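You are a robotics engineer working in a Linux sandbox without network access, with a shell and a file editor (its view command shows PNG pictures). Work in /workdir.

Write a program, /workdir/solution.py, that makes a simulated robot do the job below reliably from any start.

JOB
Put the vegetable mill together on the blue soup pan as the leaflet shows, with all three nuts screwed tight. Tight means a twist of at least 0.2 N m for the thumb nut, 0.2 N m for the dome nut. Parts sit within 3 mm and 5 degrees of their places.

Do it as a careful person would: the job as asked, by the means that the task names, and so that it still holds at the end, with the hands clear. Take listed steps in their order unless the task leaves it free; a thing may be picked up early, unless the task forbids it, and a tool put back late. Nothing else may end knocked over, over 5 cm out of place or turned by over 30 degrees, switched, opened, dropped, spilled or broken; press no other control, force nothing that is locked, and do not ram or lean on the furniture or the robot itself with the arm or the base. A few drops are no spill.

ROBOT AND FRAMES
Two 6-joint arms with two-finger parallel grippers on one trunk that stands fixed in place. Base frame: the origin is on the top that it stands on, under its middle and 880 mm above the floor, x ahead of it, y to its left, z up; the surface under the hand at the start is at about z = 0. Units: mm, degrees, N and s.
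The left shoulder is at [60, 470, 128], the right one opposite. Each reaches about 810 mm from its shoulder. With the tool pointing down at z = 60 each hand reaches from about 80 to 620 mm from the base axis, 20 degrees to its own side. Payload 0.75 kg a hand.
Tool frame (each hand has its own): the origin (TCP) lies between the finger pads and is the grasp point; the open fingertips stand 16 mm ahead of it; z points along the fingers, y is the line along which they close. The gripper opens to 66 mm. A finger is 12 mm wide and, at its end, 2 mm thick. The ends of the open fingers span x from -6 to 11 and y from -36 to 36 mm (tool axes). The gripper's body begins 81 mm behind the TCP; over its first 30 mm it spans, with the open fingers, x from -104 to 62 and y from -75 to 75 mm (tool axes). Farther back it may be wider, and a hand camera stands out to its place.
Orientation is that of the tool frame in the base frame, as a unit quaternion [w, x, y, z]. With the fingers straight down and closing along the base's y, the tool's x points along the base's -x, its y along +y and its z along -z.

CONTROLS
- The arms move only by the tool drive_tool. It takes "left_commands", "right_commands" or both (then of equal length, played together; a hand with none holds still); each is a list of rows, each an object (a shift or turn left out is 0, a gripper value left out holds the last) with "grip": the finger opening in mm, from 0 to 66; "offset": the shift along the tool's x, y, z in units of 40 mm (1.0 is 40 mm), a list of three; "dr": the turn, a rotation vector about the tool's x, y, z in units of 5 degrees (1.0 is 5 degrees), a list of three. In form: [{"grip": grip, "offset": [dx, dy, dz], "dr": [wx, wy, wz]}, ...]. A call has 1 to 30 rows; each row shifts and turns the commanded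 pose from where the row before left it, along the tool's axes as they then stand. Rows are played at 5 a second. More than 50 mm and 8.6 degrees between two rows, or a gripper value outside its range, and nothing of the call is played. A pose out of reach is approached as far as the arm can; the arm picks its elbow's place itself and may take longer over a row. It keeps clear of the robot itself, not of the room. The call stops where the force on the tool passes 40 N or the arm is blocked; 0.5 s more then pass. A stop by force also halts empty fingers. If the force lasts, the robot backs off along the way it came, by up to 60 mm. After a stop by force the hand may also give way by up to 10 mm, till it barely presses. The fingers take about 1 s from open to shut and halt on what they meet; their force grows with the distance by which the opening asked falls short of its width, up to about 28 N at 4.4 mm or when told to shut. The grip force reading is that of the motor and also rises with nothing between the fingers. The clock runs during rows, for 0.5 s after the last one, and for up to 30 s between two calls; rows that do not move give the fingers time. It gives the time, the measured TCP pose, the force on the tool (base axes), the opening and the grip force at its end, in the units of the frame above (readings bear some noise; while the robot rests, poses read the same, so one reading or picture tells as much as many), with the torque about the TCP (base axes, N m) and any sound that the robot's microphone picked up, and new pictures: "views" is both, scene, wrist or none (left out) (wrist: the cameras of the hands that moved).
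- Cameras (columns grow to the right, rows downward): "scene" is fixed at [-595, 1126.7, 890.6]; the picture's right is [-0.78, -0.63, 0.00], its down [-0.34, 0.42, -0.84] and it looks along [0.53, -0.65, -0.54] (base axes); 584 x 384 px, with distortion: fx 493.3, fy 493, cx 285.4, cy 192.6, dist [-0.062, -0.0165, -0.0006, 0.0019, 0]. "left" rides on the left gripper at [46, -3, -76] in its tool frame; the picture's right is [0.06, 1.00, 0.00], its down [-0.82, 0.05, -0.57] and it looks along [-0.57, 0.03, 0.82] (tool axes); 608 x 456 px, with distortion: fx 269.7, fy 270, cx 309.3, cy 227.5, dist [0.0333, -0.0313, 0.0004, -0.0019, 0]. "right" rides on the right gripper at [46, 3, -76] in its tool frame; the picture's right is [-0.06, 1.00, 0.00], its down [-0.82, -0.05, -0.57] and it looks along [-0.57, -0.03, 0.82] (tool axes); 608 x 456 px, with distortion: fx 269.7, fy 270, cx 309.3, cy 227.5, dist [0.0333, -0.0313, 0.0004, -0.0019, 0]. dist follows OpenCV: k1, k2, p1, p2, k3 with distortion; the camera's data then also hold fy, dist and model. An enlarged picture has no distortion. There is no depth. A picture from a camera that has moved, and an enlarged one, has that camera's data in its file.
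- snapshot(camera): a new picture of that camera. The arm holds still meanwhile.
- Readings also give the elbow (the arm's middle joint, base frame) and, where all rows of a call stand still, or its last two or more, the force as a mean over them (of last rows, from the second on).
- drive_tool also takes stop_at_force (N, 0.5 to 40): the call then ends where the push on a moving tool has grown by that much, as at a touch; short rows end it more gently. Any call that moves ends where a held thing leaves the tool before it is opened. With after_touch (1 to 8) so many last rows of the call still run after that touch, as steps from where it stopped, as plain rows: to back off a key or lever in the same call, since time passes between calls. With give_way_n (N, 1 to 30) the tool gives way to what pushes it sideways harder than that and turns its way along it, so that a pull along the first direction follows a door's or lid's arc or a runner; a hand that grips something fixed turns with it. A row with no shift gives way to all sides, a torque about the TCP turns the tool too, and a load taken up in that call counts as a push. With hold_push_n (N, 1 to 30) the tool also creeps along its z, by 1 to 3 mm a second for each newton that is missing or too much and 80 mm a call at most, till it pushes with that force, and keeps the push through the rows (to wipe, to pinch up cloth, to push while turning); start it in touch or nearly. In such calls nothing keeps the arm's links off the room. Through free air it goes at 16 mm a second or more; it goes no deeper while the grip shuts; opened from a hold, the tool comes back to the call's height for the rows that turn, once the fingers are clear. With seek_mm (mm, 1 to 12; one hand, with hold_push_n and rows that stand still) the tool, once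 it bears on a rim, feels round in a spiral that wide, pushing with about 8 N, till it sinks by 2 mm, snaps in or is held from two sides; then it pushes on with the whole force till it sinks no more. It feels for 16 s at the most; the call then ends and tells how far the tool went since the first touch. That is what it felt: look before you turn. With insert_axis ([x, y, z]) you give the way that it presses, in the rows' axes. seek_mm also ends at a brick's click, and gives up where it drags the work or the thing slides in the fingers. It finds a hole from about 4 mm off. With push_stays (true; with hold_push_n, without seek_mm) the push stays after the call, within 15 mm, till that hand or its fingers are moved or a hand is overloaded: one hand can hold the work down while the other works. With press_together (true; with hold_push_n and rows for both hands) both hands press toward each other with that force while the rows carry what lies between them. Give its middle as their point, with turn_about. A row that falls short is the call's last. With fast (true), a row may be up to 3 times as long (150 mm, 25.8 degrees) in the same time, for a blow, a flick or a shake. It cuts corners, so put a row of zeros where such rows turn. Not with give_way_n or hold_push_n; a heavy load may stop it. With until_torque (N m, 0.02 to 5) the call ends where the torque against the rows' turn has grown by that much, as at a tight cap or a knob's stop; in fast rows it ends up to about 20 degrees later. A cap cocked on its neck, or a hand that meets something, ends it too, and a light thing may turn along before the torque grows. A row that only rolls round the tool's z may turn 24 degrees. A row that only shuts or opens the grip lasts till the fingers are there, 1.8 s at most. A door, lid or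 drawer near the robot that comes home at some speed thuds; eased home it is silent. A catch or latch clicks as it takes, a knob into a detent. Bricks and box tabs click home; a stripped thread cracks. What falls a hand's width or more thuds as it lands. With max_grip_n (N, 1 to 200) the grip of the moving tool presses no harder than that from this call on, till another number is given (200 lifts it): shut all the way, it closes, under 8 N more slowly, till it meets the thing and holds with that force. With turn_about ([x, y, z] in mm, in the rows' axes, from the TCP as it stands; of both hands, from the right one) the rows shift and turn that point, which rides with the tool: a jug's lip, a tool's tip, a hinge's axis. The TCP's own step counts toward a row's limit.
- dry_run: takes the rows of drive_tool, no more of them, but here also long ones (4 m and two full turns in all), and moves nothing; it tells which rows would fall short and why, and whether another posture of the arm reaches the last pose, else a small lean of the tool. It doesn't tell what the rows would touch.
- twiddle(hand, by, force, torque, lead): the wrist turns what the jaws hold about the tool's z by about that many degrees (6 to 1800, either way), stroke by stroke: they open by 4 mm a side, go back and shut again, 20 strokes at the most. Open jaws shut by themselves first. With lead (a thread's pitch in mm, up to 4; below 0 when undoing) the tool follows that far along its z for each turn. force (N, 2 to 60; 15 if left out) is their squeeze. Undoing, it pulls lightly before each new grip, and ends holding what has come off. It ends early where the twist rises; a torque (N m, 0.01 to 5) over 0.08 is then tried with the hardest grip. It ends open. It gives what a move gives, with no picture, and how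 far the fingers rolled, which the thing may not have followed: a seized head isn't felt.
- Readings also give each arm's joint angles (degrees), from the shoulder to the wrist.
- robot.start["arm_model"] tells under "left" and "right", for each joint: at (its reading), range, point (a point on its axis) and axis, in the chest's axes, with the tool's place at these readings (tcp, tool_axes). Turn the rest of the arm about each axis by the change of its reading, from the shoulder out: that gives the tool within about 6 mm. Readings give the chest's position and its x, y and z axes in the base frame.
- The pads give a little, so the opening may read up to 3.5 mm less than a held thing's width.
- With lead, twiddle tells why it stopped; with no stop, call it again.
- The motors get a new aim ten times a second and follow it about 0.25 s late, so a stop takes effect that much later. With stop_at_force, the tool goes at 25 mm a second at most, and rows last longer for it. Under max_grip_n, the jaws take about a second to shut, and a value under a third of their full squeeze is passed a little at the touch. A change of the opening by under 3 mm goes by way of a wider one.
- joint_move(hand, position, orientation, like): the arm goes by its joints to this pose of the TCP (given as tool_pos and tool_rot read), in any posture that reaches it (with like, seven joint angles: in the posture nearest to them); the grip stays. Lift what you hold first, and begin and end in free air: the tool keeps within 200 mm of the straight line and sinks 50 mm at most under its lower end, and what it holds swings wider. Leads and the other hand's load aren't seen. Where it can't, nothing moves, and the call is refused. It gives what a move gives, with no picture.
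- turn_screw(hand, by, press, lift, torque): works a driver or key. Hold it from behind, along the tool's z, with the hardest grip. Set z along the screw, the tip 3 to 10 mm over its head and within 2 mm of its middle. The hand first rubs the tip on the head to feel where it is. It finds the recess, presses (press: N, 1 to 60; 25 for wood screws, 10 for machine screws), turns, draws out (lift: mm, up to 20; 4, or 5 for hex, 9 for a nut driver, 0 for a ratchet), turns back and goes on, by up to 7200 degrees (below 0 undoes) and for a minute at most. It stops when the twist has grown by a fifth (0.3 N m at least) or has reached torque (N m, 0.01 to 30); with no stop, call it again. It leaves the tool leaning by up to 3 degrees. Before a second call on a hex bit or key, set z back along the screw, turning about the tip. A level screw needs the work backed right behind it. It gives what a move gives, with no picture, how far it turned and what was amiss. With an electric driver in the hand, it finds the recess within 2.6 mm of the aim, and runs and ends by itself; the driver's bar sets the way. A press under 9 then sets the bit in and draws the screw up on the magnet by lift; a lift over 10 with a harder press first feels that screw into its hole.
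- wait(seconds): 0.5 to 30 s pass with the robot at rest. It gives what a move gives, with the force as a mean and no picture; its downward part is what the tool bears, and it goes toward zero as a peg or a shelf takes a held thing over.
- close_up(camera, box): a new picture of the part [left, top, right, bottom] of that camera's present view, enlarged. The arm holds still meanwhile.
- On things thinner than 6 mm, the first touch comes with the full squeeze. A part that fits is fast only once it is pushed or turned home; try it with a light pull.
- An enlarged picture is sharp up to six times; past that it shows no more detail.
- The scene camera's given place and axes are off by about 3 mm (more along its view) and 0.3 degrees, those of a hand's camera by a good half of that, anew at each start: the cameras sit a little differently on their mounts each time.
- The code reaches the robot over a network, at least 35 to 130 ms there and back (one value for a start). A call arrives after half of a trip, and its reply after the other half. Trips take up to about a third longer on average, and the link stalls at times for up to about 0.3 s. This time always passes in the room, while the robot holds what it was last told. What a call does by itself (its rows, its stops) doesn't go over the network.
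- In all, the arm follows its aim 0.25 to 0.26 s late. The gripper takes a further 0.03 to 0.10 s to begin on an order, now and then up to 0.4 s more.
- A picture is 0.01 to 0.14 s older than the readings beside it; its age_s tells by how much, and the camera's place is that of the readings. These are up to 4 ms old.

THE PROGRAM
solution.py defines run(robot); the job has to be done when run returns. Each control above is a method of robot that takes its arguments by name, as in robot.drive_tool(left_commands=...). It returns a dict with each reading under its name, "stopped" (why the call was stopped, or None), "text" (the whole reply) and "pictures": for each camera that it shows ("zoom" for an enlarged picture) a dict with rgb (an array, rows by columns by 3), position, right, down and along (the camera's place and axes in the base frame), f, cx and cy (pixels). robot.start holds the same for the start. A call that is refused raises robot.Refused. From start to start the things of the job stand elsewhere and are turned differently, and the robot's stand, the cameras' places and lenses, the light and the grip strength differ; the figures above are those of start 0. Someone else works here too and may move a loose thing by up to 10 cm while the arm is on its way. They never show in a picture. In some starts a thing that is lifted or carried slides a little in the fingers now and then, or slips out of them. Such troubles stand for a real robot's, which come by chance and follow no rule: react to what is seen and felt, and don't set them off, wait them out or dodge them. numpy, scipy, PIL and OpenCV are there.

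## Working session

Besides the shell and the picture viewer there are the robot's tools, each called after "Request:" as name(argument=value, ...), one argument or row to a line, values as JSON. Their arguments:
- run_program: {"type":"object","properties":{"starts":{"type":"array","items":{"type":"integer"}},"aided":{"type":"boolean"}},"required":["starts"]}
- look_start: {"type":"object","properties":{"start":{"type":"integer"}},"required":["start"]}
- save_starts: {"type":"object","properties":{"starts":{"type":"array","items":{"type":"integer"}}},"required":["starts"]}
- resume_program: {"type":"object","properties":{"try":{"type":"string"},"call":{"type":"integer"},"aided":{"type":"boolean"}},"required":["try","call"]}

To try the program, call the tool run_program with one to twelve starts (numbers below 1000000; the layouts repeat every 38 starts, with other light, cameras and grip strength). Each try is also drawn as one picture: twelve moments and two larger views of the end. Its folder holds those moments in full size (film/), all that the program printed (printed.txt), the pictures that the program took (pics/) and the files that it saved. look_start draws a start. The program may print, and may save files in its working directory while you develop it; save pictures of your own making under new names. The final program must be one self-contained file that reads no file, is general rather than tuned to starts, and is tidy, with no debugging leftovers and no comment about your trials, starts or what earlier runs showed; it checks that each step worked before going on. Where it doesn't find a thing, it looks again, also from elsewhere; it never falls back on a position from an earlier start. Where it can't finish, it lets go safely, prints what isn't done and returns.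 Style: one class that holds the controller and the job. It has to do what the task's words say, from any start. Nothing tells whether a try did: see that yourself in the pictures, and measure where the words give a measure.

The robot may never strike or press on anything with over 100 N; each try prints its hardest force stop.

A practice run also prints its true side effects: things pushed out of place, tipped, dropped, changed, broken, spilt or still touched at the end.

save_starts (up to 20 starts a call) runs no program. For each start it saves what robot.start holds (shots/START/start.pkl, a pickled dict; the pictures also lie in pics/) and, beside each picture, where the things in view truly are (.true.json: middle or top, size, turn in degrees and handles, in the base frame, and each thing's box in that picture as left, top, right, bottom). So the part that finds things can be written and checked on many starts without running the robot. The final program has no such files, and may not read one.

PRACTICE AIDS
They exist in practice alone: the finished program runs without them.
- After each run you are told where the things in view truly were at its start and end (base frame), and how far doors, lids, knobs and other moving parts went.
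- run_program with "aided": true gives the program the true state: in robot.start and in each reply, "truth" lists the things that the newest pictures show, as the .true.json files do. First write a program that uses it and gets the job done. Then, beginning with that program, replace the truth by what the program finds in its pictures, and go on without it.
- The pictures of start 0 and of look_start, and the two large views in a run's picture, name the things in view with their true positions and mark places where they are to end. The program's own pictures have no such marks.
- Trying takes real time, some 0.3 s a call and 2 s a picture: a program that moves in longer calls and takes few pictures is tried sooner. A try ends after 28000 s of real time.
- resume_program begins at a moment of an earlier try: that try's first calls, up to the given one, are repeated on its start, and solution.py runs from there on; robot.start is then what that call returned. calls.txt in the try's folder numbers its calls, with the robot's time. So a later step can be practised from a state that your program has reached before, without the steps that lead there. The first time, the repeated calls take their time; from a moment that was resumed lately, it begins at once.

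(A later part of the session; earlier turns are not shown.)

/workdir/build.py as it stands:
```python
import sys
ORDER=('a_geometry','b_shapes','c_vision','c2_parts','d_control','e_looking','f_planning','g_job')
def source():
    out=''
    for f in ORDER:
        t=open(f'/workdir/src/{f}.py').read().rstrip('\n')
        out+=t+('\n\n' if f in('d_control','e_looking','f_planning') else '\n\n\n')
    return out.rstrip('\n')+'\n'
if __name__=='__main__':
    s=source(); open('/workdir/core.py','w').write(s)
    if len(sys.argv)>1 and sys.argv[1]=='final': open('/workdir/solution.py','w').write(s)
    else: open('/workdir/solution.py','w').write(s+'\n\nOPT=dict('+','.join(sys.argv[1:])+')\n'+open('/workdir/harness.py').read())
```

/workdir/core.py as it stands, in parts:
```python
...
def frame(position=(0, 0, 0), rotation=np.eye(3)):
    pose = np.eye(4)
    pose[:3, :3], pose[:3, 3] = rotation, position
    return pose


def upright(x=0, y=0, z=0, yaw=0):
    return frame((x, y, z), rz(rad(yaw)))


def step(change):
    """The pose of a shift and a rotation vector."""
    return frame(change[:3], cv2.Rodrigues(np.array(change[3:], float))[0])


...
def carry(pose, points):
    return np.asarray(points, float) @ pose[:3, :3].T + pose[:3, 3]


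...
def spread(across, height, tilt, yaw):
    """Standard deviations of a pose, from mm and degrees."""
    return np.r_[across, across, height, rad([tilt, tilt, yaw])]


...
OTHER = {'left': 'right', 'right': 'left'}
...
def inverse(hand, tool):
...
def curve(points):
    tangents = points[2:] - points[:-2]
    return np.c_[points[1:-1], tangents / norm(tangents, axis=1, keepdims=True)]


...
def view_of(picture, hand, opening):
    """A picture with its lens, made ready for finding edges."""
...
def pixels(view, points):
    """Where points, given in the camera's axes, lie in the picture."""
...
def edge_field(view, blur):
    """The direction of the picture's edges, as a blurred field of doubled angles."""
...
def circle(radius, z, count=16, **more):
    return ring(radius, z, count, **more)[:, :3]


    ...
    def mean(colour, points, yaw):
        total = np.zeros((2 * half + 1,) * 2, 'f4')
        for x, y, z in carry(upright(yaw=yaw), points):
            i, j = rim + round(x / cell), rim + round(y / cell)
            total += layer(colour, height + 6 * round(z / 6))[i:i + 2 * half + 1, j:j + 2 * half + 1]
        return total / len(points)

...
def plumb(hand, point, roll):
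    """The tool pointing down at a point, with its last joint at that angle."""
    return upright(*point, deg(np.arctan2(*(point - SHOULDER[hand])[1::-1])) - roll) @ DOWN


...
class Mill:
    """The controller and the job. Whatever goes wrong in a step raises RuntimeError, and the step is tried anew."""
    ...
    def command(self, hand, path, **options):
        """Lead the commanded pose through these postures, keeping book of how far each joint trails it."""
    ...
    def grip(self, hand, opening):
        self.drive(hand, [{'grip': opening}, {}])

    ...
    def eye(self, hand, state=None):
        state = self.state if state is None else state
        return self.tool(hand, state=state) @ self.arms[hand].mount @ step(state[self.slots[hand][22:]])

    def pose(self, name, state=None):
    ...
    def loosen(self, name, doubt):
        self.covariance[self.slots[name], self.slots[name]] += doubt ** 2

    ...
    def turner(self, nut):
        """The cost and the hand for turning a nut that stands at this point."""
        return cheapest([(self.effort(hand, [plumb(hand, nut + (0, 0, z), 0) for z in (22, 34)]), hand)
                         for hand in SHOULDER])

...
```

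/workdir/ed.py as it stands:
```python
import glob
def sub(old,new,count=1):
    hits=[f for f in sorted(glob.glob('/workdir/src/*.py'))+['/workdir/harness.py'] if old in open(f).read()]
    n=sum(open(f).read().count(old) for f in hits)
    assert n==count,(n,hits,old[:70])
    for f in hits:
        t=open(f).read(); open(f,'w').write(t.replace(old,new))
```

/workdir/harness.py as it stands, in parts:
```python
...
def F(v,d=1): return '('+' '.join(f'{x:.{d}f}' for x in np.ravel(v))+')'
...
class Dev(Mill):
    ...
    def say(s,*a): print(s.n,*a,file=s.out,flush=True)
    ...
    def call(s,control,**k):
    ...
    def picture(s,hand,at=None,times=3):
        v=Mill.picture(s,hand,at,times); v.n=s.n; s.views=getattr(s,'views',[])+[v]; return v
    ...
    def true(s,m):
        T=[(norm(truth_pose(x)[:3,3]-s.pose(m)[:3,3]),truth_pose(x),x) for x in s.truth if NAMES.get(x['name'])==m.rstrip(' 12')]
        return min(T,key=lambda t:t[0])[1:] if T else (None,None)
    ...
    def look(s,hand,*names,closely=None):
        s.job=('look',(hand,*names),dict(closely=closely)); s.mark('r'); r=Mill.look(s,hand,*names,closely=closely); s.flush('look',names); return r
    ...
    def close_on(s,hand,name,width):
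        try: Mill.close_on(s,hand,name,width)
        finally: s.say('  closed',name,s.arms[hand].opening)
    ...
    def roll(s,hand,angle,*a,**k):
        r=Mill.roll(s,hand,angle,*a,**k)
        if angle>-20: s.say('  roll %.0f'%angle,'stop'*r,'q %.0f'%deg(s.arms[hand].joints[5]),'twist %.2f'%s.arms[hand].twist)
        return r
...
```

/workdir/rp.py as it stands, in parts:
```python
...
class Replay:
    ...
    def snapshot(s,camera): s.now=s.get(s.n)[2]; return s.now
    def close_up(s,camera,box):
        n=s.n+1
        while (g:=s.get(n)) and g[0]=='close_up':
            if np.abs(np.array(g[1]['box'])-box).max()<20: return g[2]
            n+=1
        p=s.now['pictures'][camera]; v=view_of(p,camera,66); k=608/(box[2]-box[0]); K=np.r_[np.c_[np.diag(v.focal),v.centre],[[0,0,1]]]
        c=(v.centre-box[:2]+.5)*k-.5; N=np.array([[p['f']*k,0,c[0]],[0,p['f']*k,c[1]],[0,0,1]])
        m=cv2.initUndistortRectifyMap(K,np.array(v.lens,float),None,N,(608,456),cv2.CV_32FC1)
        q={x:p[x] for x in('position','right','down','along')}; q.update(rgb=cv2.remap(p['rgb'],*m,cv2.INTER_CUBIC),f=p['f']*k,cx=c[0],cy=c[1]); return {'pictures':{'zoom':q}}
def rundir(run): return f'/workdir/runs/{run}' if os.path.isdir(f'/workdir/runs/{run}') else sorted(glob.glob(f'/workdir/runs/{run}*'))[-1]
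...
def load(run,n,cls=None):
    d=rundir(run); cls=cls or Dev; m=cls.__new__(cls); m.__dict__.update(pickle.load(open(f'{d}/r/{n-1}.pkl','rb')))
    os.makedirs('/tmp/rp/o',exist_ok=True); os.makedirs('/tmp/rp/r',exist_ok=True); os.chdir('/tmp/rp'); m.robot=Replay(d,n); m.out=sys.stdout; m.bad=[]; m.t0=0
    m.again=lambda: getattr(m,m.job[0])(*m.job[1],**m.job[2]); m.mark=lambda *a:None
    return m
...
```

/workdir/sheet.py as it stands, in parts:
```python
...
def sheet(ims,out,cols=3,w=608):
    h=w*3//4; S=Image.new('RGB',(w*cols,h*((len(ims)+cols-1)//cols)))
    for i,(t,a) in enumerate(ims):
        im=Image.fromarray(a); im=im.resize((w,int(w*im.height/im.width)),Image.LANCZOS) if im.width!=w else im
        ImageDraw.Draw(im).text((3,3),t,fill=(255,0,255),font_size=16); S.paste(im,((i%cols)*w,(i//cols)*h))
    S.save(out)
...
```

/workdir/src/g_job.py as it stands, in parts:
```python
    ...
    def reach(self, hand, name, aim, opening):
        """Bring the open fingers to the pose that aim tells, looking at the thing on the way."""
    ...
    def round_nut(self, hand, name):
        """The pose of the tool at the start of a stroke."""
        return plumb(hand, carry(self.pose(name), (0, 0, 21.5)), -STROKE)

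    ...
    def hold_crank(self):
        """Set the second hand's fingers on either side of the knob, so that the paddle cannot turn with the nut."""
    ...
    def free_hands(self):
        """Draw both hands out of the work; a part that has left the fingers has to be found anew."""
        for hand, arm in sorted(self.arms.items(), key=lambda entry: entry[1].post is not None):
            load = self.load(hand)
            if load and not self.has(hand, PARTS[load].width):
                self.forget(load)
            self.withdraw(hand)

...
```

```bash
cd /workdir; python3 - <<'E'
from ed import sub
sub("""    def keep_post(s,hand):
        a=s.arms""","""    def command(s,hand,path,**k):
        a=s.arms[hand]; rec=[hand,s.n,inverse(hand,a.command),a.joints.copy(),a.lag.copy(),np.array(path),s.load(hand),s.clock]
        Mill.command(s,hand,path,**k); pickle.dump(rec+[a.joints.copy(),a.felt_lag.copy(),s.clock],open('cmd.pkl','ab'))
    def keep_post(s,hand):
        a=s.arms""")
E
cat > xp.py <<'E'
def yaw(name):
    m.picture(hand); m.__dict__.pop('views',None); O,x=m.true(name); b=m.true('bowl')[1]; c=m.true('crank')[1]
    return '%s z%s bowl %s crank %s'%(x and x['yaw'],x and x['foot_top_z'][0],b and b['yaw'],c and c['yaw'])
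def steps(n,a):
    out=[]
    for i in range(n):
        Mill.roll(m,hand,a,rest=2); out.append('%.0f:%.2f'%(deg(m.arms[hand].joints[5]),m.arms[hand].twist))
    m.say(' '.join(out),'|',yaw(name))
for name in ('dome','nut 1'):
    if name=='dome': m.hold_crank()
    hand=m.turner(m.pose(name)[:3,3])[1]
    m.reach(hand,name,lambda:m.round_nut(hand,name),38); m.keep_post(OTHER[hand]); m.close_on(hand,name,25)
    m.say('BEGIN',name,yaw(name))
    try:
        for k in range(10): steps(5,6)
    except RuntimeError as e: m.say('ERR',e)
    m.grip(hand,38); m.say('OPEN',yaw(name)); m.loosen('bowl',spread(2,0,0,10)); m.look(hand,name,'bowl'); m.free_hands()
E
python3 build.py "ck='runs/038_start2/ck/806.pkl'" "xp='xp.py'"
```

```text
(no output)
```

Request:
resume_program(
  try="038_start2",
  call=806,
  aided=true,
)

```text
start 2: the program ran to its end; ended at 1166 s after 110 calls; force stops 0; side effects: none; picture: runs/039_start2/film.png
truly, at the start (base frame, mm): enamel soup pan middle [330.0, 222.0, 43.0], turned -92.0 degrees; mill bowl middle [320.0, 537.0, 47.0], turned -163.0 degrees; sieve disc middle [238.0, 20.0, 18.0], turned 90.0 degrees; mill paddle middle [382.0, 20.0, 62.0], turned 90.0 degrees; mill spring middle [425.0, -138.0, 29.0], turned 90.0 degrees; cross bar middle [310.0, -83.0, 25.0], turned 0.0 degrees; mill crank middle [98.0, 66.0, 25.0], turned 122.0 degrees; thumb nut middle [378.0, -138.0, 17.0], turned 90.0 degrees; thumb nut middle [57.0, -75.0, 8.0], turned 44.0 degrees; dome nut middle [224.0, -134.0, 19.0], turned -43.0 degrees; mill parts board middle [310.0, -38.0, 13.0], turned -90.0 degrees; reamer middle [620.0, 40.0, 171.0], turned to 0.0 degrees (shut 0.0, open 90.0); citrus press middle [591.0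, 40.0, 108.0], turned -90.0 degrees; lid middle [619.0, -220.0, 120.0], turned to -0.0 degrees (shut 0.0, open 88.0); egg cooker middle [614.0, -220.0, 37.0], turned -90.0 degrees; arm middle [682.0, 40.0, 367.0], turned to 79.9 degrees (shut 80.0, open 0.0)
truly, at the end (base frame, mm): enamel soup pan middle [331.0, 218.0, 43.0], turned -91.0 degrees; mill bowl middle [376.0, 216.0, 120.0], turned 89.0 degrees; sieve disc middle [333.0, 218.0, 85.0], turned -176.0 degrees; mill paddle middle [333.0, 216.0, 131.0], turned -159.0 degrees; mill spring middle [332.0, 216.0, 126.0], turned 0.0 degrees; cross bar middle [333.0, 216.0, 151.0], turned -91.0 degrees; mill crank middle [302.0, 199.0, 182.0], turned -152.0 degrees; thumb nut middle [331.0, 109.0, 163.0], turned -132.0 degrees; thumb nut middle [334.0, 325.0, 163.0], turned 17.0 degrees; dome nut middle [332.0, 215.0, 180.0], turned -107.0 degrees; mill parts board middle [310.0, -38.0, 13.0], turned -90.0 degrees; vegetable mill leaflet middle [322.0, -409.0, 133.0], turned -89.0 degrees; reamer middle [620.0, 40.0, 171.0], turned to 0.0 degrees (shut 0.0, open 90.0); citrus press middle [591.0, 40.0, 108.0], turned -90.0 degrees; switch middle [564.0, 242.0, 20.0], turned to -7.0 degrees (shut -7.0, open 7.0); raclette pan middle [594.0, 314.0, 47.0], turned -90.0 degrees
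truly, parts that move: reamer turns from 0 (shut) to 90 (open) degrees: 0 at the start, 0 to 0 on the way, 0 at the end; lid turns from 0 (shut) to 88 (open) degrees: -0 at the start, -0 to -0 on the way, -0 at the end; arm turns from 80 (shut) to 0 (open) degrees: 79.9 at the start, 79.9 to 79.9 on the way, 79.9 at the end; switch turns from -7 (shut) to 7 (open) degrees: -7 at the start, -7 to -7 on the way, -7 at the end; lever turns from 0 (shut) to 85 (open) degrees: 0.1 at the start, 0.1 to 0.1 on the way, 0.1 at the end; sandwich press switch turns from -7 (shut) to 7 (open) degrees: -7 at the start, -7 to -7 on the way, -7 at the end; third upper bench drawer from the left slides from 0 (shut) to 405 (open) mm: 0 at the start, 0 to 0 on the way, 0 at the end; second upper bench drawer from the left slides from 0 (shut) to 405 (open) mm: 0 at the start, 0 to 0 on the way, 0 at the end
```

```bash
cd /workdir; grep -v " settle \| route \| way \|look\|cmp" runs/039_start2/out.txt | cut -c1-250
```

```text
820   post (0.1 -0.0 -2.1 0.1 0.1 -0.2) (0.3 -0.4 -2.8 -0.0 0.1 -0.3)
834   post (-0.2 -0.3 0.5 0.1 -0.1 -0.2) (-0.2 -0.6 0.6 0.1 -0.1 -0.2)
835   closed dome 25.1
836 BEGIN dome -108.0 z169.0 bowl 84.0 crank -153.0
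842 -156:0.18 -149:0.17 -143:0.13 -137:0.07 -132:0.29 | -114.0 z169.0 bowl 83.0 crank -159.0
848 -126:0.38 -120:0.36 -114:0.33 -108:0.23 -101:0.19 | -116.0 z169.0 bowl 84.0 crank -161.0
854 -95:0.13 -89:0.06 -84:0.37 -78:0.33 -72:0.32 | -116.0 z169.0 bowl 84.0 crank -161.0
860 -66:0.26 -60:0.21 -53:0.06 -47:0.10 -41:0.20 | -116.0 z169.0 bowl 84.0 crank -161.0
866 -36:0.27 -30:0.28 -23:0.04 -17:0.12 -11:0.09 | -116.0 z169.0 bowl 83.0 crank -161.0
870   TEXT left joints allow a turn about the tool's z of: [160.0, -180.0] | stopped in row 3 (left hand): the held thing left the tool; the commanded pose is now the measured one
870 ERR stopped in row 3 (left hand): the held thing left the tool; the commanded pose is now the measured one
872 OPEN -113.0 z169.0 bowl 83.0 crank -158.0
893   closed nut 1 24.5
894 BEGIN nut 1 -137.0 z155.0 bowl 82.0 crank -158.0
900 -156:0.30 -150:0.29 -143:0.04 -138:0.17 -132:0.22 | -139.0 z155.0 bowl 81.0 crank -159.0
906 -126:0.29 -120:0.32 -114:0.09 -108:0.15 -102:0.18 | -138.0 z155.0 bowl 83.0 crank -157.0
910   TEXT left joints allow a turn about the tool's z of: [250.0, -90.0] | stopped in row 3 (left hand): the held thing left the tool; the commanded pose is now the measured one
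910 ERR stopped in row 3 (left hand): the held thing left the tool; the commanded pose is now the measured one
912 OPEN -132.0 z155.0 bowl 89.0 crank -152.0
916 END clock 1166 cpu 5 
   bowl (-2.8 -5.2 -0.1 0.0 -0.1 -0.4) 
   disc (0.8 -1.1 0.1 -0.2 -0.2 0.1) 
   paddle (0.6 -1.3 -1.2 -1.5 1.7 -2.8) 
   spring (0.7 0.5 -1.8 0.3 -0.5 0.4) 
   bar (0.3 0.1 -0.4 -0.2 -0.0 0.2) 
   nut 1 (0.7 -0.4 -0.6 0.0 -0.2 5.1) 
   nut 2 (-0.1 0.2 -0.3 0.9 -0.4 3.5) 
   crank (-1.3 -0.1 0.8 -0.1 -1.0 6.4) 
   dome (-0.8 1.0 1.2 -0.3 -0.2 5.6)
```

```bash
cd /workdir; cat > xp.py <<'E'
def steps(n,a):
    out=[]
    try:
        for i in range(n):
            Mill.roll(m,hand,a,rest=2); out.append('%02.0f'%(100*m.arms[hand].twist))
    except RuntimeError as e: out.append('ERR')
    m.say('TW',' '.join(out))
for name,dx,dz in (('nut 1',0,0),('nut 1',2.5,0),('nut 1',2.5,-3.5),('nut 1',0,-3.5),('nut 2',0,0),('nut 2',2.5,0),('nut 2',2.5,-3.5),('nut 2',5,-3.5)):
    hand=m.turner(m.pose(name)[:3,3])[1]
    aim=lambda:plumb(hand,carry(m.pose(name),(0,0,21.5+dz)),-60)@upright(x=-dx)
    try:
        m.reach(hand,name,aim,38); r=m.call('drive_tool',**{hand+'_commands':[{'grip':0},{},{}]})
        m.say('TW',name,dx,dz,r[hand+'_opening'],r[hand+'_grasp_force'],m.arms[hand].twist)
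        steps(15,3)
        m.grip(hand,38); m.loosen('bowl',spread(2,0,0,5)); m.look(hand,name,'bowl'); m.free_hands()
    except RuntimeError as e: m.say('ERR',e)
E
python3 build.py "ck='runs/038_start2/ck/806.pkl'" "xp='xp.py'"
```

```text
(no output)
```

Request:
resume_program(
  try="038_start2",
  call=806,
  aided=false,
)

```text
start 2: the program ran to its end; ended at 1303 s after 236 calls; force stops 0; side effects: none; picture: runs/040_start2/film.png
truly, at the start (base frame, mm): enamel soup pan middle [330.0, 222.0, 43.0], turned -92.0 degrees; mill bowl middle [320.0, 537.0, 47.0], turned -163.0 degrees; sieve disc middle [238.0, 20.0, 18.0], turned 90.0 degrees; mill paddle middle [382.0, 20.0, 62.0], turned 90.0 degrees; mill spring middle [425.0, -138.0, 29.0], turned 90.0 degrees; cross bar middle [310.0, -83.0, 25.0], turned 0.0 degrees; mill crank middle [98.0, 66.0, 25.0], turned 122.0 degrees; thumb nut middle [378.0, -138.0, 17.0], turned 90.0 degrees; thumb nut middle [57.0, -75.0, 8.0], turned 44.0 degrees; dome nut middle [224.0, -134.0, 19.0], turned -43.0 degrees; mill parts board middle [310.0, -38.0, 13.0], turned -90.0 degrees; reamer middle [620.0, 40.0, 171.0], turned to 0.0 degrees (shut 0.0, open 90.0); citrus press middle [591.0, 40.0, 108.0], turned -90.0 degrees; lid middle [619.0, -220.0, 120.0], turned to -0.0 degrees (shut 0.0, open 88.0); egg cooker middle [614.0, -220.0, 37.0], turned -90.0 degrees; arm middle [682.0, 40.0, 367.0], turned to 79.9 degrees (shut 80.0, open 0.0)
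truly, at the end (base frame, mm): enamel soup pan middle [329.0, 221.0, 43.0], turned -91.0 degrees; mill bowl middle [369.0, 207.0, 120.0], turned 69.0 degrees; sieve disc middle [329.0, 224.0, 85.0], turned 164.0 degrees; mill paddle middle [328.0, 222.0, 131.0], turned -175.0 degrees; mill spring middle [327.0, 223.0, 126.0], turned -17.0 degrees; cross bar middle [328.0, 222.0, 151.0], turned -111.0 degrees; mill crank middle [294.0, 215.0, 182.0], turned -169.0 degrees; thumb nut middle [289.0, 122.0, 163.0], turned -158.0 degrees; thumb nut middle [368.0, 323.0, 163.0], turned -17.0 degrees; dome nut middle [327.0, 221.0, 180.0], turned -124.0 degrees; switch middle [564.0, 242.0, 20.0], turned to -7.0 degrees (shut -7.0, open 7.0); vegetable mill leaflet middle [322.0, -409.0, 133.0], turned -89.0 degrees; raclette pan middle [594.0, 314.0, 47.0], turned -90.0 degrees; raclette pan middle [594.0, 426.0, 47.0], turned -90.0 degrees; raclette grill middle [640.0, 370.0, 59.0], turned -90.0 degrees; reamer middle [620.0, 40.0, 171.0], turned to 0.0 degrees (shut 0.0, open 90.0)
truly, parts that move: reamer turns from 0 (shut) to 90 (open) degrees: 0 at the start, 0 to 0 on the way, 0 at the end; lid turns from 0 (shut) to 88 (open) degrees: -0 at the start, -0 to -0 on the way, -0 at the end; arm turns from 80 (shut) to 0 (open) degrees: 79.9 at the start, 79.9 to 79.9 on the way, 79.9 at the end; switch turns from -7 (shut) to 7 (open) degrees: -7 at the start, -7 to -7 on the way, -7 at the end; third upper bench drawer from the left slides from 0 (shut) to 405 (open) mm: 0 at the start, 0 to 0 on the way, 0 at the end; sandwich press switch turns from -7 (shut) to 7 (open) degrees: -7 at the start, -7 to -7 on the way, -7 at the end
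```

```bash
cd /workdir; grep "TW\|ERR\|TEXT" runs/040_start2/out.txt | cut -c1-250
```

```text
821 TW nut 1 0 0 25.7 21.2 -0.018159636277845972
836 TW 27 29 24 23 21 20 16 18 14 03 14 33 41 45 41
851 TW nut 1 2.5 0 25.4 21.5 0.055980641161530315
866 TW 27 28 26 26 27 22 19 19 01 03 03 15 20 26 26
882 TW nut 1 2.5 -3.5 24.8 20.6 0.14218402149914583
897 TW 39 32 33 30 25 26 26 25 19 05 03 06 07 16 20
910 TW nut 1 0 -3.5 24.2 20.8 0.004577933436083806
925 TW 26 36 41 40 36 34 34 38 21 30 21 15 18 24 26
938 TW nut 2 0 0 25.7 20.9 -0.007044537246343052
953 TW 15 10 01 20 31 35 43 46 50 35 36 32 34 31 27
966 TW nut 2 2.5 0 26.0 20.7 0.030364544569045186
981 TW 24 19 18 18 12 06 01 26 40 41 36 35 32 30 27
995 TW nut 2 2.5 -3.5 26.0 20.9 -0.030515264485440327
1010 TW 29 22 18 17 10 09 08 14 24 43 41 33 36 32 32
1023 TW nut 2 5 -3.5 26.0 20.9 0.10585080536308825
1038 TW 25 17 19 20 14 10 08 -0 11 31 50 45 44 37 36
```

```bash
cd /workdir; awk '/STEP install spring/{on=1} /STEP install bar/{on=0} on' runs/038_start1/out.txt | grep -v " settle \| route \| way " | head -60 | cut -c1-150; cat sheet.py osh.py
```

```text
157 STEP install spring try 0 clock 189 cpu 29
161   look 161 r *spri:66 dome:63 bar:47 boar:11
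161      cmp spring est-true (5.9 4.6 -0.9)  tilt 0.3/0 true (475 -188 9) 90.0
163   look 163 r *spri:66 bar:63 boar:22
163      cmp spring est-true (6.3 4.3 -1.1)  tilt 0.4/0 true (475 -188 9) 90.0
165   look 165 r *spri:67 bar:68 boar:21
165      cmp spring est-true (6.3 4.1 -1.1)  tilt 0.4/0 true (475 -188 9) 90.0
167   closed spring 16.5
169   look 169 r boar:65 *spri:68 bar:22
169      cmp spring est-true (5.7 2.6 -2.3)  tilt 2.2/1 true (475 -190 51) 84.0
169   INHAND spring (-0.6 -1.5 2.7 -0.5 -2.3 -0.2)
171   look 171 r boar:43 *spri:68
171      cmp spring est-true (7.1 1.5 1.4)  tilt 2.6/5 true (115 62 35) 172.0
174   look 174 r *spri:69 boar:0
174      cmp spring est-true (6.2 2.3 0.9)  tilt 0.3/7 true (113 57 12) 172.0
181   SINK (-0.2 0.9 0.5 0.1 0.0 -0.2) 6.5/3 3.6/2 0.6/8 0.4/12 0.5/2
182   look 182 r *spri:66
182      cmp spring est-true (5.9 2.4 0.8)  tilt 0.2/7 true (113 59 0) 171.0
186   look 186 r *spri:71 pan:56 boar:36
186      cmp spring est-true (7.9 4.2 -0.6)  tilt 0.3/0 true (111 57 0) 172.0
190   look 190 l cran:68 nut1:76 nut2:75 *spri:67 boar:53
190      cmp spring est-true (5.2 -0.4 -3.0)  tilt 2.8/0 true (111 57 0) 172.0
192   look 192 l cran:74 nut1:78 boar:51 *spri:75 bar:69
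192      cmp spring est-true (5.2 -0.8 -3.1)  tilt 2.8/0 true (111 57 0) 172.0
194   look 194 l cran:71 nut1:79 boar:47 *spri:70 bar:62
194      cmp spring est-true (5.1 -1.0 -3.2)  tilt 2.9/0 true (111 57 0) 172.0
200   closed spring 16.5
202   look 202 l cran:76 *spri:69
202      cmp spring est-true (4.9 -3.1 -4.6)  tilt 3.1/0 true (111 60 44) 171.0
202   INHAND spring (-3.0 -1.1 0.5 -0.4 0.5 0.1)
204   look 204 l bowl:76 *padd:73 boar:52 nut1:77 *spri:72
204      cmp spring est-true (1.5 2.3 -6.2)  tilt 1.3/4 true (328 177 215) -155.0
204      cmp paddle est-true (-0.3 5.2 -0.2) yaw 1 tilt 0.3/0 true (332 179 81) -101.0
208   look 207 l bowl:77 *padd:75 boar:48 cran:0 *spri:75
208   look 208 l *spri:70 *padd:83
208      cmp spring est-true (3.1 3.8 -6.6)  tilt 1.0/3 true (328 183 197) -154.0
208      cmp paddle est-true (-0.4 5.3 -0.3) yaw 1 tilt 0.3/0 true (332 179 81) -101.0
220   SINK (-0.5 0.6 56.2 -0.2 0.1 0.1) 73.0/3 69.3/4 66.7/3 64.3/1 62.1/4 57.6/3 57.1/4 56.9/11 56.4/9
221   look 221 l padd:77 bowl:73 boar:46 cran:62 *spri:71
221      cmp spring est-true (2.2 3.6 -6.5)  tilt 1.1/1 true (328 182 169) -154.0
221 TROUBLE the spring does not go home @ ['install', 'place']
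222 STEP install spring try 1 clock 263 cpu 36
224   look 224 l bowl:76 *padd:69 boar:44 cran:65 *spri:71
224      cmp spring est-true (3.9 3.1 -7.4)  tilt 0.7/1 true (325 182 214) -154.0
224      cmp paddle est-true (-1.1 4.7 -0.3) yaw 1 tilt 0.6/0 true (332 179 81) -101.0
228   look 227 l bowl:77 *padd:67 cran:60 boar:49 *spri:73
228   look 228 l *spri:76 *padd:80
228      cmp spring est-true (3.9 2.1 -7.2)  tilt 0.3/2 true (325 183 196) -154.0
228      cmp paddle est-true (-1.7 4.8 -0.4) yaw 1 tilt 0.2/0 true (332 179 81) -101.0
239   SINK (-0.5 1.2 67.3 0.1 0.2 0.2) 73.7/3 71.6/2 69.5/4 67.6/4 67.2/7 67.2/12
240   look 240 l padd:74 bowl:76 cran:60 boar:47 *spri:75
240      cmp spring est-true (3.7 2.0 -7.7)  tilt 0.3/3 true (325 184 180) -154.0
240 TROUBLE the spring does not go home @ ['install', 'place']
241 STEP install spring try 2 clock 276 cpu 37
243   look 243 l bowl:74 *padd:71 boar:53 cran:70 *spri:77
243      cmp spring est-true (4.5 1.5 -8.0)  tilt 1.4/4 true (325 184 218) -154.0
243      cmp paddle est-true (-1.5 4.6 -0.4) yaw 1 tilt 0.6/0 true (332 179 81) -101.0
247   look 246 l bowl:77 *padd:73 boar:50 cran:61 *spri:74
247   look 247 l *spri:79 *padd:83
247      cmp spring est-true (3.7 1.7 -9.0)  tilt 0.4/3 true (326 183 197) -154.0
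import pickle,sys,glob
from PIL import Image, ImageDraw
def load(run):
    d=sorted(glob.glob(f'/workdir/runs/{run}*'))[-1]
    return pickle.load(open(d+'/log.pkl','rb'))
def sheet(ims,out,cols=3,w=608):
    h=w*3//4; S=Image.new('RGB',(w*cols,h*((len(ims)+cols-1)//cols)))
    for i,(t,a) in enumerate(ims):
        im=Image.fromarray(a); im=im.resize((w,int(w*im.height/im.width)),Image.LANCZOS) if im.width!=w else im
        ImageDraw.Draw(im).text((3,3),t,fill=(255,0,255),font_size=16); S.paste(im,((i%cols)*w,(i//cols)*h))
    S.save(out)
if __name__=='__main__':
    L=load(sys.argv[1]); a,b=int(sys.argv[2]),int(sys.argv[3]); cols=int(sys.argv[4]); w=int(sys.argv[5])
    ims=[(f'{n}{c[0]}',p['rgb']) for n,(name,k,r) in enumerate(L) for c,p in r.get('pictures',{}).items() if a<=n<=b and (len(sys.argv)<7 or c[0] in sys.argv[6])]
    print(len(ims)); sheet(ims,'/workdir/v/s1.png',cols,w)
import sys,glob,numpy as np
from PIL import Image
from sheet import sheet
d=(glob.glob(f'/workdir/runs/{sys.argv[1]}') or sorted(glob.glob(f'/workdir/runs/{sys.argv[1]}*')))[-1]
ns=[int(x) for x in sys.argv[2].split(',')]
cols=int(sys.argv[3]) if len(sys.argv)>3 else min(3,len(ns)); w=int(sys.argv[4]) if len(sys.argv)>4 else 608
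sheet([(str(n),np.array(Image.open(f'{d}/o/{n:04}.jpg'))) for n in ns],'/workdir/v/s1.png',cols,w)
```

```bash
cd /workdir; cat > t_sp.py <<'E'
from rp import *
from sheet import sheet
def raw(run,n):
    c,k,P,t=pickle.load(open(f'{rundir(run)}/r/p{n}.pkl','rb')); p=list(P.values())[0]; return cv2.imdecode(p['rgb'],1)
ims=[]
for n,box in ((161,(250,130,410,250)),(165,(220,170,420,320)),(169,(230,190,400,318)),(202,(230,190,400,318)),(208,(150,110,470,350)),(247,(150,110,470,350))):
    im=raw('038_start1',n); ims.append((str(n),np.ascontiguousarray(im[box[1]:box[3],box[0]:box[2]])))
sheet(ims,'/workdir/v/s1.png',3,600)
E
python3 t_sp.py
```

```text
(no output)
```

View /workdir/v/s1.png

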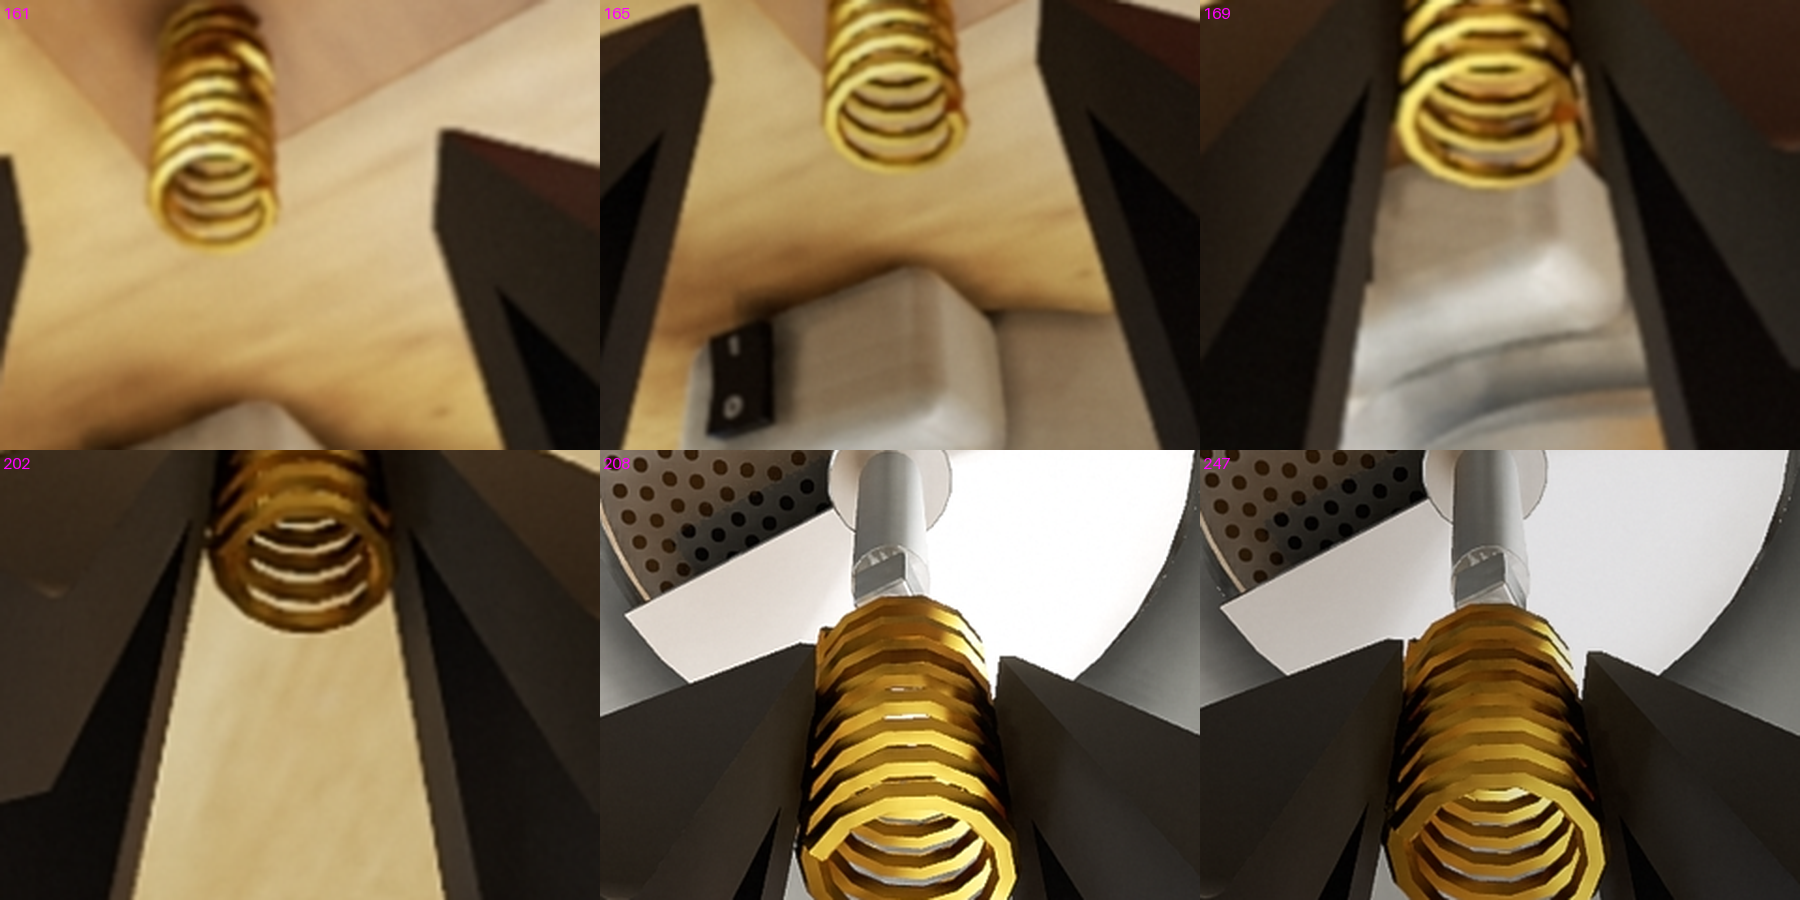

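```bash
cd /workdir; for r in 031_start0 031_start12 038_start1 038_start2 038_start5 038_start12; do echo $r $(grep "spri" runs/$r/out.txt | grep "survey" | awk '{print $3}' | head -4 | tr '\n' ' ') "|" $(grep "\*spri" runs/$r/out.txt | grep " look " | awk '{print $3}' | tr '\n' ' '); done
cat > t_sp.py <<'E'
from rp import *
from sheet import sheet
def pic(run,n):
    c,k,P,t=pickle.load(open(f'{rundir(run)}/r/p{n}.pkl','rb')); p=list(P.values())[0]; return {**p,'rgb':cv2.imdecode(p['rgb'],1)},t,c
if __name__=='__main__':
    ims=[]
    for run,n in (('038_start1',247),('038_start1',228)):
        p,t,c=pic(run,n); ims.append((str(n),np.ascontiguousarray(p['rgb'][160:400,150:470])))
    sheet(ims,'/workdir/v/s1.png',2,900)
E
python3 t_sp.py
```

```text
031_start0 9 15 23 26 |
031_start12 9 16 20 24 |
038_start1 9 17 23 26 | 161 163 165 169 171 174 182 186 190 192 194 202 204 207 208 221 224 227 228 240 243 246 247 259 262 265 266 279 282 284 285 295 298 300 301 314 317 319 320 353 357
038_start2 9 16 22 23 | 171 173 175 180 182 184 192 196 200 202 204 212 214 216 217 225 228 230 231 269 273
038_start5 9 16 21 24 | 150 152 154 158 160 162 168 172 176 178 180 188 190 192 193 228 232
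038_start12 9 16 22 27 | 228 230 232 236 238 240 247 251 252
```

View /workdir/v/s1.png

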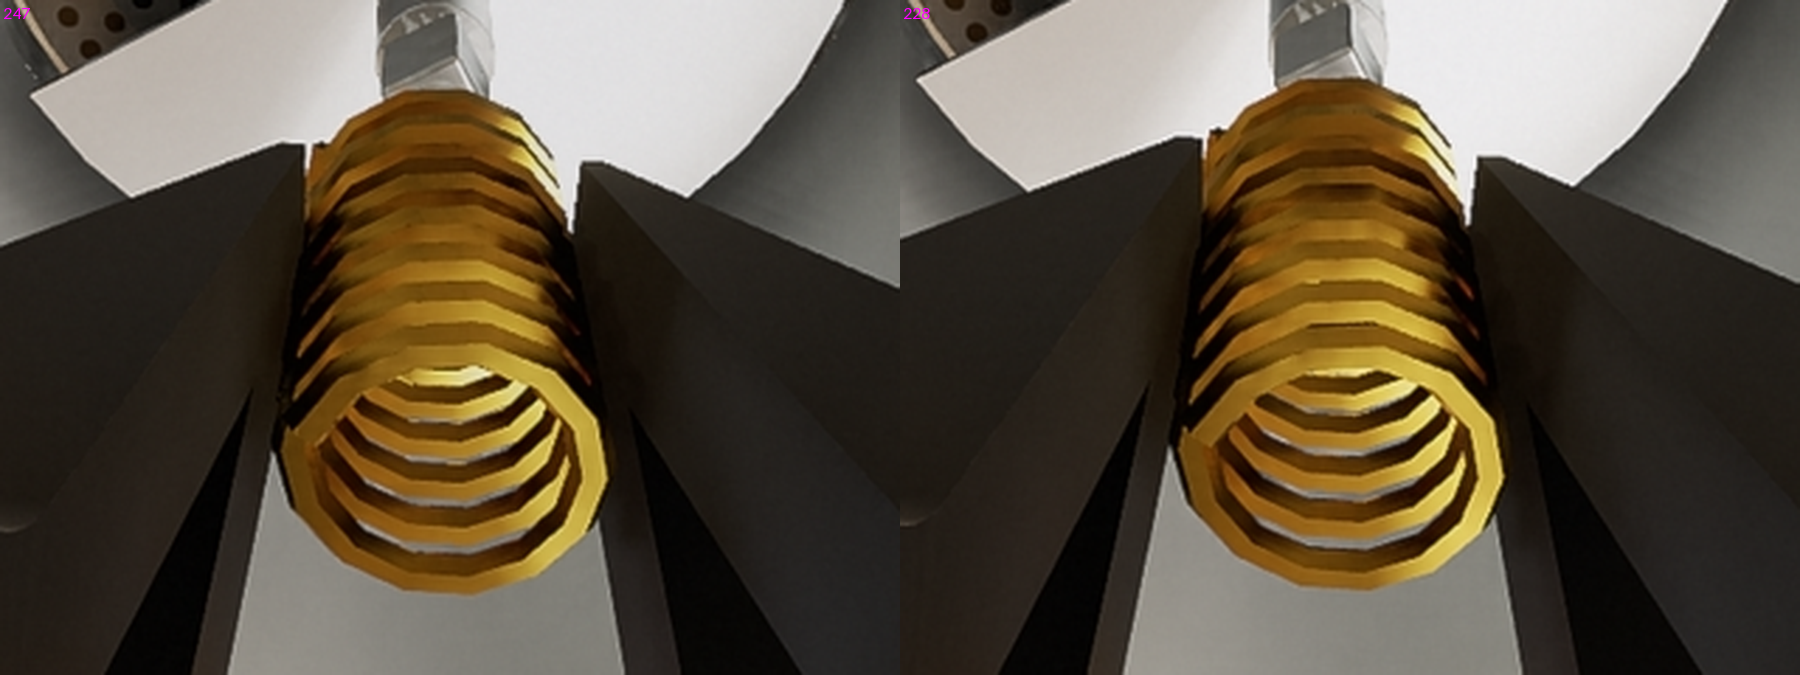

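```bash
cd /workdir; cat > t_sp2.py <<'E'
from t_sp import *
from scipy.optimize import minimize
def prep(run,n):
    p,t,c=pic(run,n); k=n-(c=='close_up'); m=load(run,k); m.say=lambda *a:None; m.flush=lambda *a:None; m.truth=t; m.again()
    hand=m.job[1][0]; v=view_of(p,hand,m.arms[hand].opening); m.truth=t
    off=m.pose('paddle')[:3,3]-m.true('paddle')[0][:3,3]; T=m.true('spring')[0]
    return v,inv(m.eye(hand))@frame(off)@T,m,hand
def helix(ri,ro,z0,pitch,w,turns,phase):
    a=np.linspace(0,turns*2*np.pi,int(turns*24)); out=[]
    for r,dz,kind in ((ro,0,0),(ro,w,1),(ri,w,2),(ri,0,3)):
        P=np.c_[r*np.cos(a+phase),r*np.sin(a+phase),z0+dz+pitch*a/2/np.pi]; out.append(np.c_[curve(P),np.full(len(a)-2,kind),turns-a[1:-1]/2/np.pi])
    return np.vstack(out)
def visible(H,P):
    e=inv(P)[:3,3]; c=(H[:,:2]@e[:2])/norm(H[:,:2],axis=1)/norm(e[:2]); k,top=H[:,6],H[:,7]
    return H[((k<2)&(c>.6))|((top<1)&((k==1)|(k==2)))|((k>=2)&(c<-.6)&(top<3))]
def score(v,P,H,blur):
    s=pixels(v,carry(P,H[:,:3])); t=pixels(v,carry(P,H[:,:3]+.1*H[:,3:6]))-s; t/=norm(t,axis=1,keepdims=True); nn=t[:,::-1]*[1,-1]
    f=cv2.remap(edge_field(v,blur),s.astype('f4')[None],None,cv2.INTER_LINEAR)[0]
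    return (f*np.c_[nn[:,0]**2-nn[:,1]**2,2*nn.prod(1)]).sum(1).mean()
if __name__=='__main__':
    v,P,m,hand=prep('038_start1',247); im=v.rgb.astype('u1')
    e=inv(P)[:3,3]; print(e,deg(np.arctan2(e[1],e[0])))
    col=v.rgb[185:385,305:311].mean((1,2)); g=np.abs(np.gradient(col))
    print([(185+i,int(col[i-2]),int(col[min(i+2,199)])) for i in range(1,199) if g[i]>g[i-1] and g[i]>=g[i+1] and g[i]>2])
    u=np.r_[e[:2]/norm(e[:2]),0]
    for z in (0,5,10,20,30,35,40): print(z,[pixels(v,carry(P,u*r+(0,0,z))).round(1) for r in (9.4,7.2,-7.2,-9.4)])
E
python3 t_sp2.py
```

```text
[ 23.29531894 -42.59218871 108.60719952] -61.32404138209928
[(186, 126, 142), (188, 139, 149), (191, 159, 56), (204, 49, 67), (210, 65, 48), (216, 50, 37), (221, 36, 59), (227, 58, 44), (229, 45, 44), (233, 44, 64), (239, 67, 81), (243, 81, 87), (246, 85, 67), (248, 63, 70), (252, 70, 98), (257, 100, 106), (259, 106, 68), (267, 68, 106), (274, 107, 71), (282, 71, 101), (291, 113, 171), (297, 179, 47), (303, 46, 110), (310, 122, 50), (316, 50, 108), (322, 106, 105), (324, 117, 43), (331, 43, 94), (337, 95, 107), (339, 110, 52), (347, 48, 94), (352, 95, 111), (356, 111, 53), (359, 47, 49), (364, 50, 80), (370, 83, 125)]
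0 [array([300.5, 168.8]), array([300.7, 180.2]), array([301.9, 249. ]), array([302.1, 258.7])]
5 [array([300.7, 178.6]), array([300.9, 190.4]), array([302.1, 260.8]), array([302.3, 270.7])]
10 [array([300.9, 189.2]), array([301.1, 201.3]), array([302.3, 273.5]), array([302.5, 283.6])]
20 [array([301.3, 213.2]), array([301.5, 225.9]), array([302.8, 301.7]), array([303. , 312.2])]
30 [array([301.8, 241.6]), array([302. , 255.1]), array([303.4, 334.7]), array([303.5, 345.7])]
35 [array([302.1, 257.9]), array([302.3, 271.8]), array([303.7, 353.4]), array([303.9, 364.5])]
40 [array([302.4, 275.9]), array([302.6, 290.2]), array([304. , 373.8]), array([304.2, 385.1])]
```

```bash
cd /workdir; cat > t_sp3.py <<'E'
from t_sp2 import *
ims=[]; rng=np.random.default_rng(0)
for run,n in (('038_start1',247),('038_start1',208),('038_start2',217),('038_start5',193)):
    v,P,m,hand=prep(run,n); C=upright(z=36); best=[]
    for ph in range(0,360,90):
      for turns in (8,9):
        def parts(x): return P@C@step(np.r_[x[:3],rad(x[3:5]),0])@inv(C),(6.8+x[5],8.3+x[6],40+x[9]*0-(1.8+x[7])-turns*((38.2/turns)+x[8]),38.2/turns+x[8],1.8+x[7],turns,rad(ph+x[9]))
        sd=np.array([1,1,1,3,3,.2,.2,.3,.05,30]); mu=np.zeros(10); S=np.diag(sd**2)
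        for it in range(14):
            X=rng.multivariate_normal(mu,S,120); sc=[]
            for x in X:
                Q,h=parts(x); sc.append(score(v,Q,visible(helix(*h),Q),2 if it<5 else 1)-.002*((x/sd)**2).sum())
            E=X[np.argsort(sc)[-15:]]; S=.5*S+.5*(E-mu).T@(E-mu)/15; mu=E.mean(0)
        best.append((max(sc),turns,parts(mu),mu))
    best.sort(key=lambda b:-b[0])
    for b in best[:3]: print(run,n,'%.3f'%b[0],F(b[2][1][:5],2),b[1],'phase %.0f'%deg(b[2][1][6]),F(b[3][:5]))
    Q,h=best[0][2]; im=cv2.resize(v.rgb.astype('u1'),None,fx=3,fy=3,interpolation=cv2.INTER_CUBIC)
    for u in (pixels(v,carry(Q,visible(helix(*h),Q)[:,:3]))*3+1).round().astype(int): cv2.circle(im,tuple(map(int,u)),2,(0,255,255),-1)
    ims.append((str(n),np.ascontiguousarray(im[450:1170,450:1410])))
sheet(ims,'/workdir/v/s1.png',2,800)
E
time python3 t_sp3.py
```

```text
038_start1 247 0.581 (6.99 8.32 -0.20 4.77 2.03) 8 phase -14 (-0.6 -0.1 0.5 2.2 0.9)
038_start1 247 0.565 (6.98 8.25 -0.12 4.75 2.13) 8 phase 293 (-0.4 -0.3 0.2 2.1 1.4)
038_start1 247 0.545 (6.94 8.34 -0.07 4.76 1.97) 8 phase 50 (-0.7 0.2 0.9 2.1 0.7)
038_start1 208 0.604 (6.90 8.33 0.05 4.75 1.96) 8 phase 12 (-1.5 1.6 1.4 -3.1 -1.9)
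038_start1 208 0.553 (6.69 8.02 0.27 4.74 1.80) 8 phase 271 (-0.7 0.3 2.1 -2.6 -1.2)
038_start1 208 0.550 (6.81 8.14 -0.08 4.75 2.09) 8 phase 220 (-1.0 0.8 0.5 -2.7 -1.1)
038_start2 217 0.523 (6.95 8.36 -0.07 4.77 1.94) 8 phase -42 (2.0 0.1 0.6 2.0 2.7)
038_start2 217 0.518 (6.92 8.33 -0.13 4.77 1.96) 8 phase 268 (1.9 0.4 0.5 1.8 2.6)
038_start2 217 0.516 (6.85 8.25 0.11 4.76 1.78) 8 phase 187 (1.7 0.7 0.1 1.7 2.7)
038_start5 193 0.495 (6.91 8.33 0.10 4.75 1.91) 8 phase -27 (0.9 -0.2 1.3 1.4 3.2)
038_start5 193 0.492 (6.58 8.52 0.40 4.84 0.88) 8 phase 182 (-0.2 0.3 0.0 0.9 0.8)
038_start5 193 0.490 (6.83 8.42 0.76 4.78 0.97) 8 phase 269 (-0.2 0.5 0.8 0.1 1.3)
real	0m22.695s
user	0m22.611s
sys	0m0.052s
```

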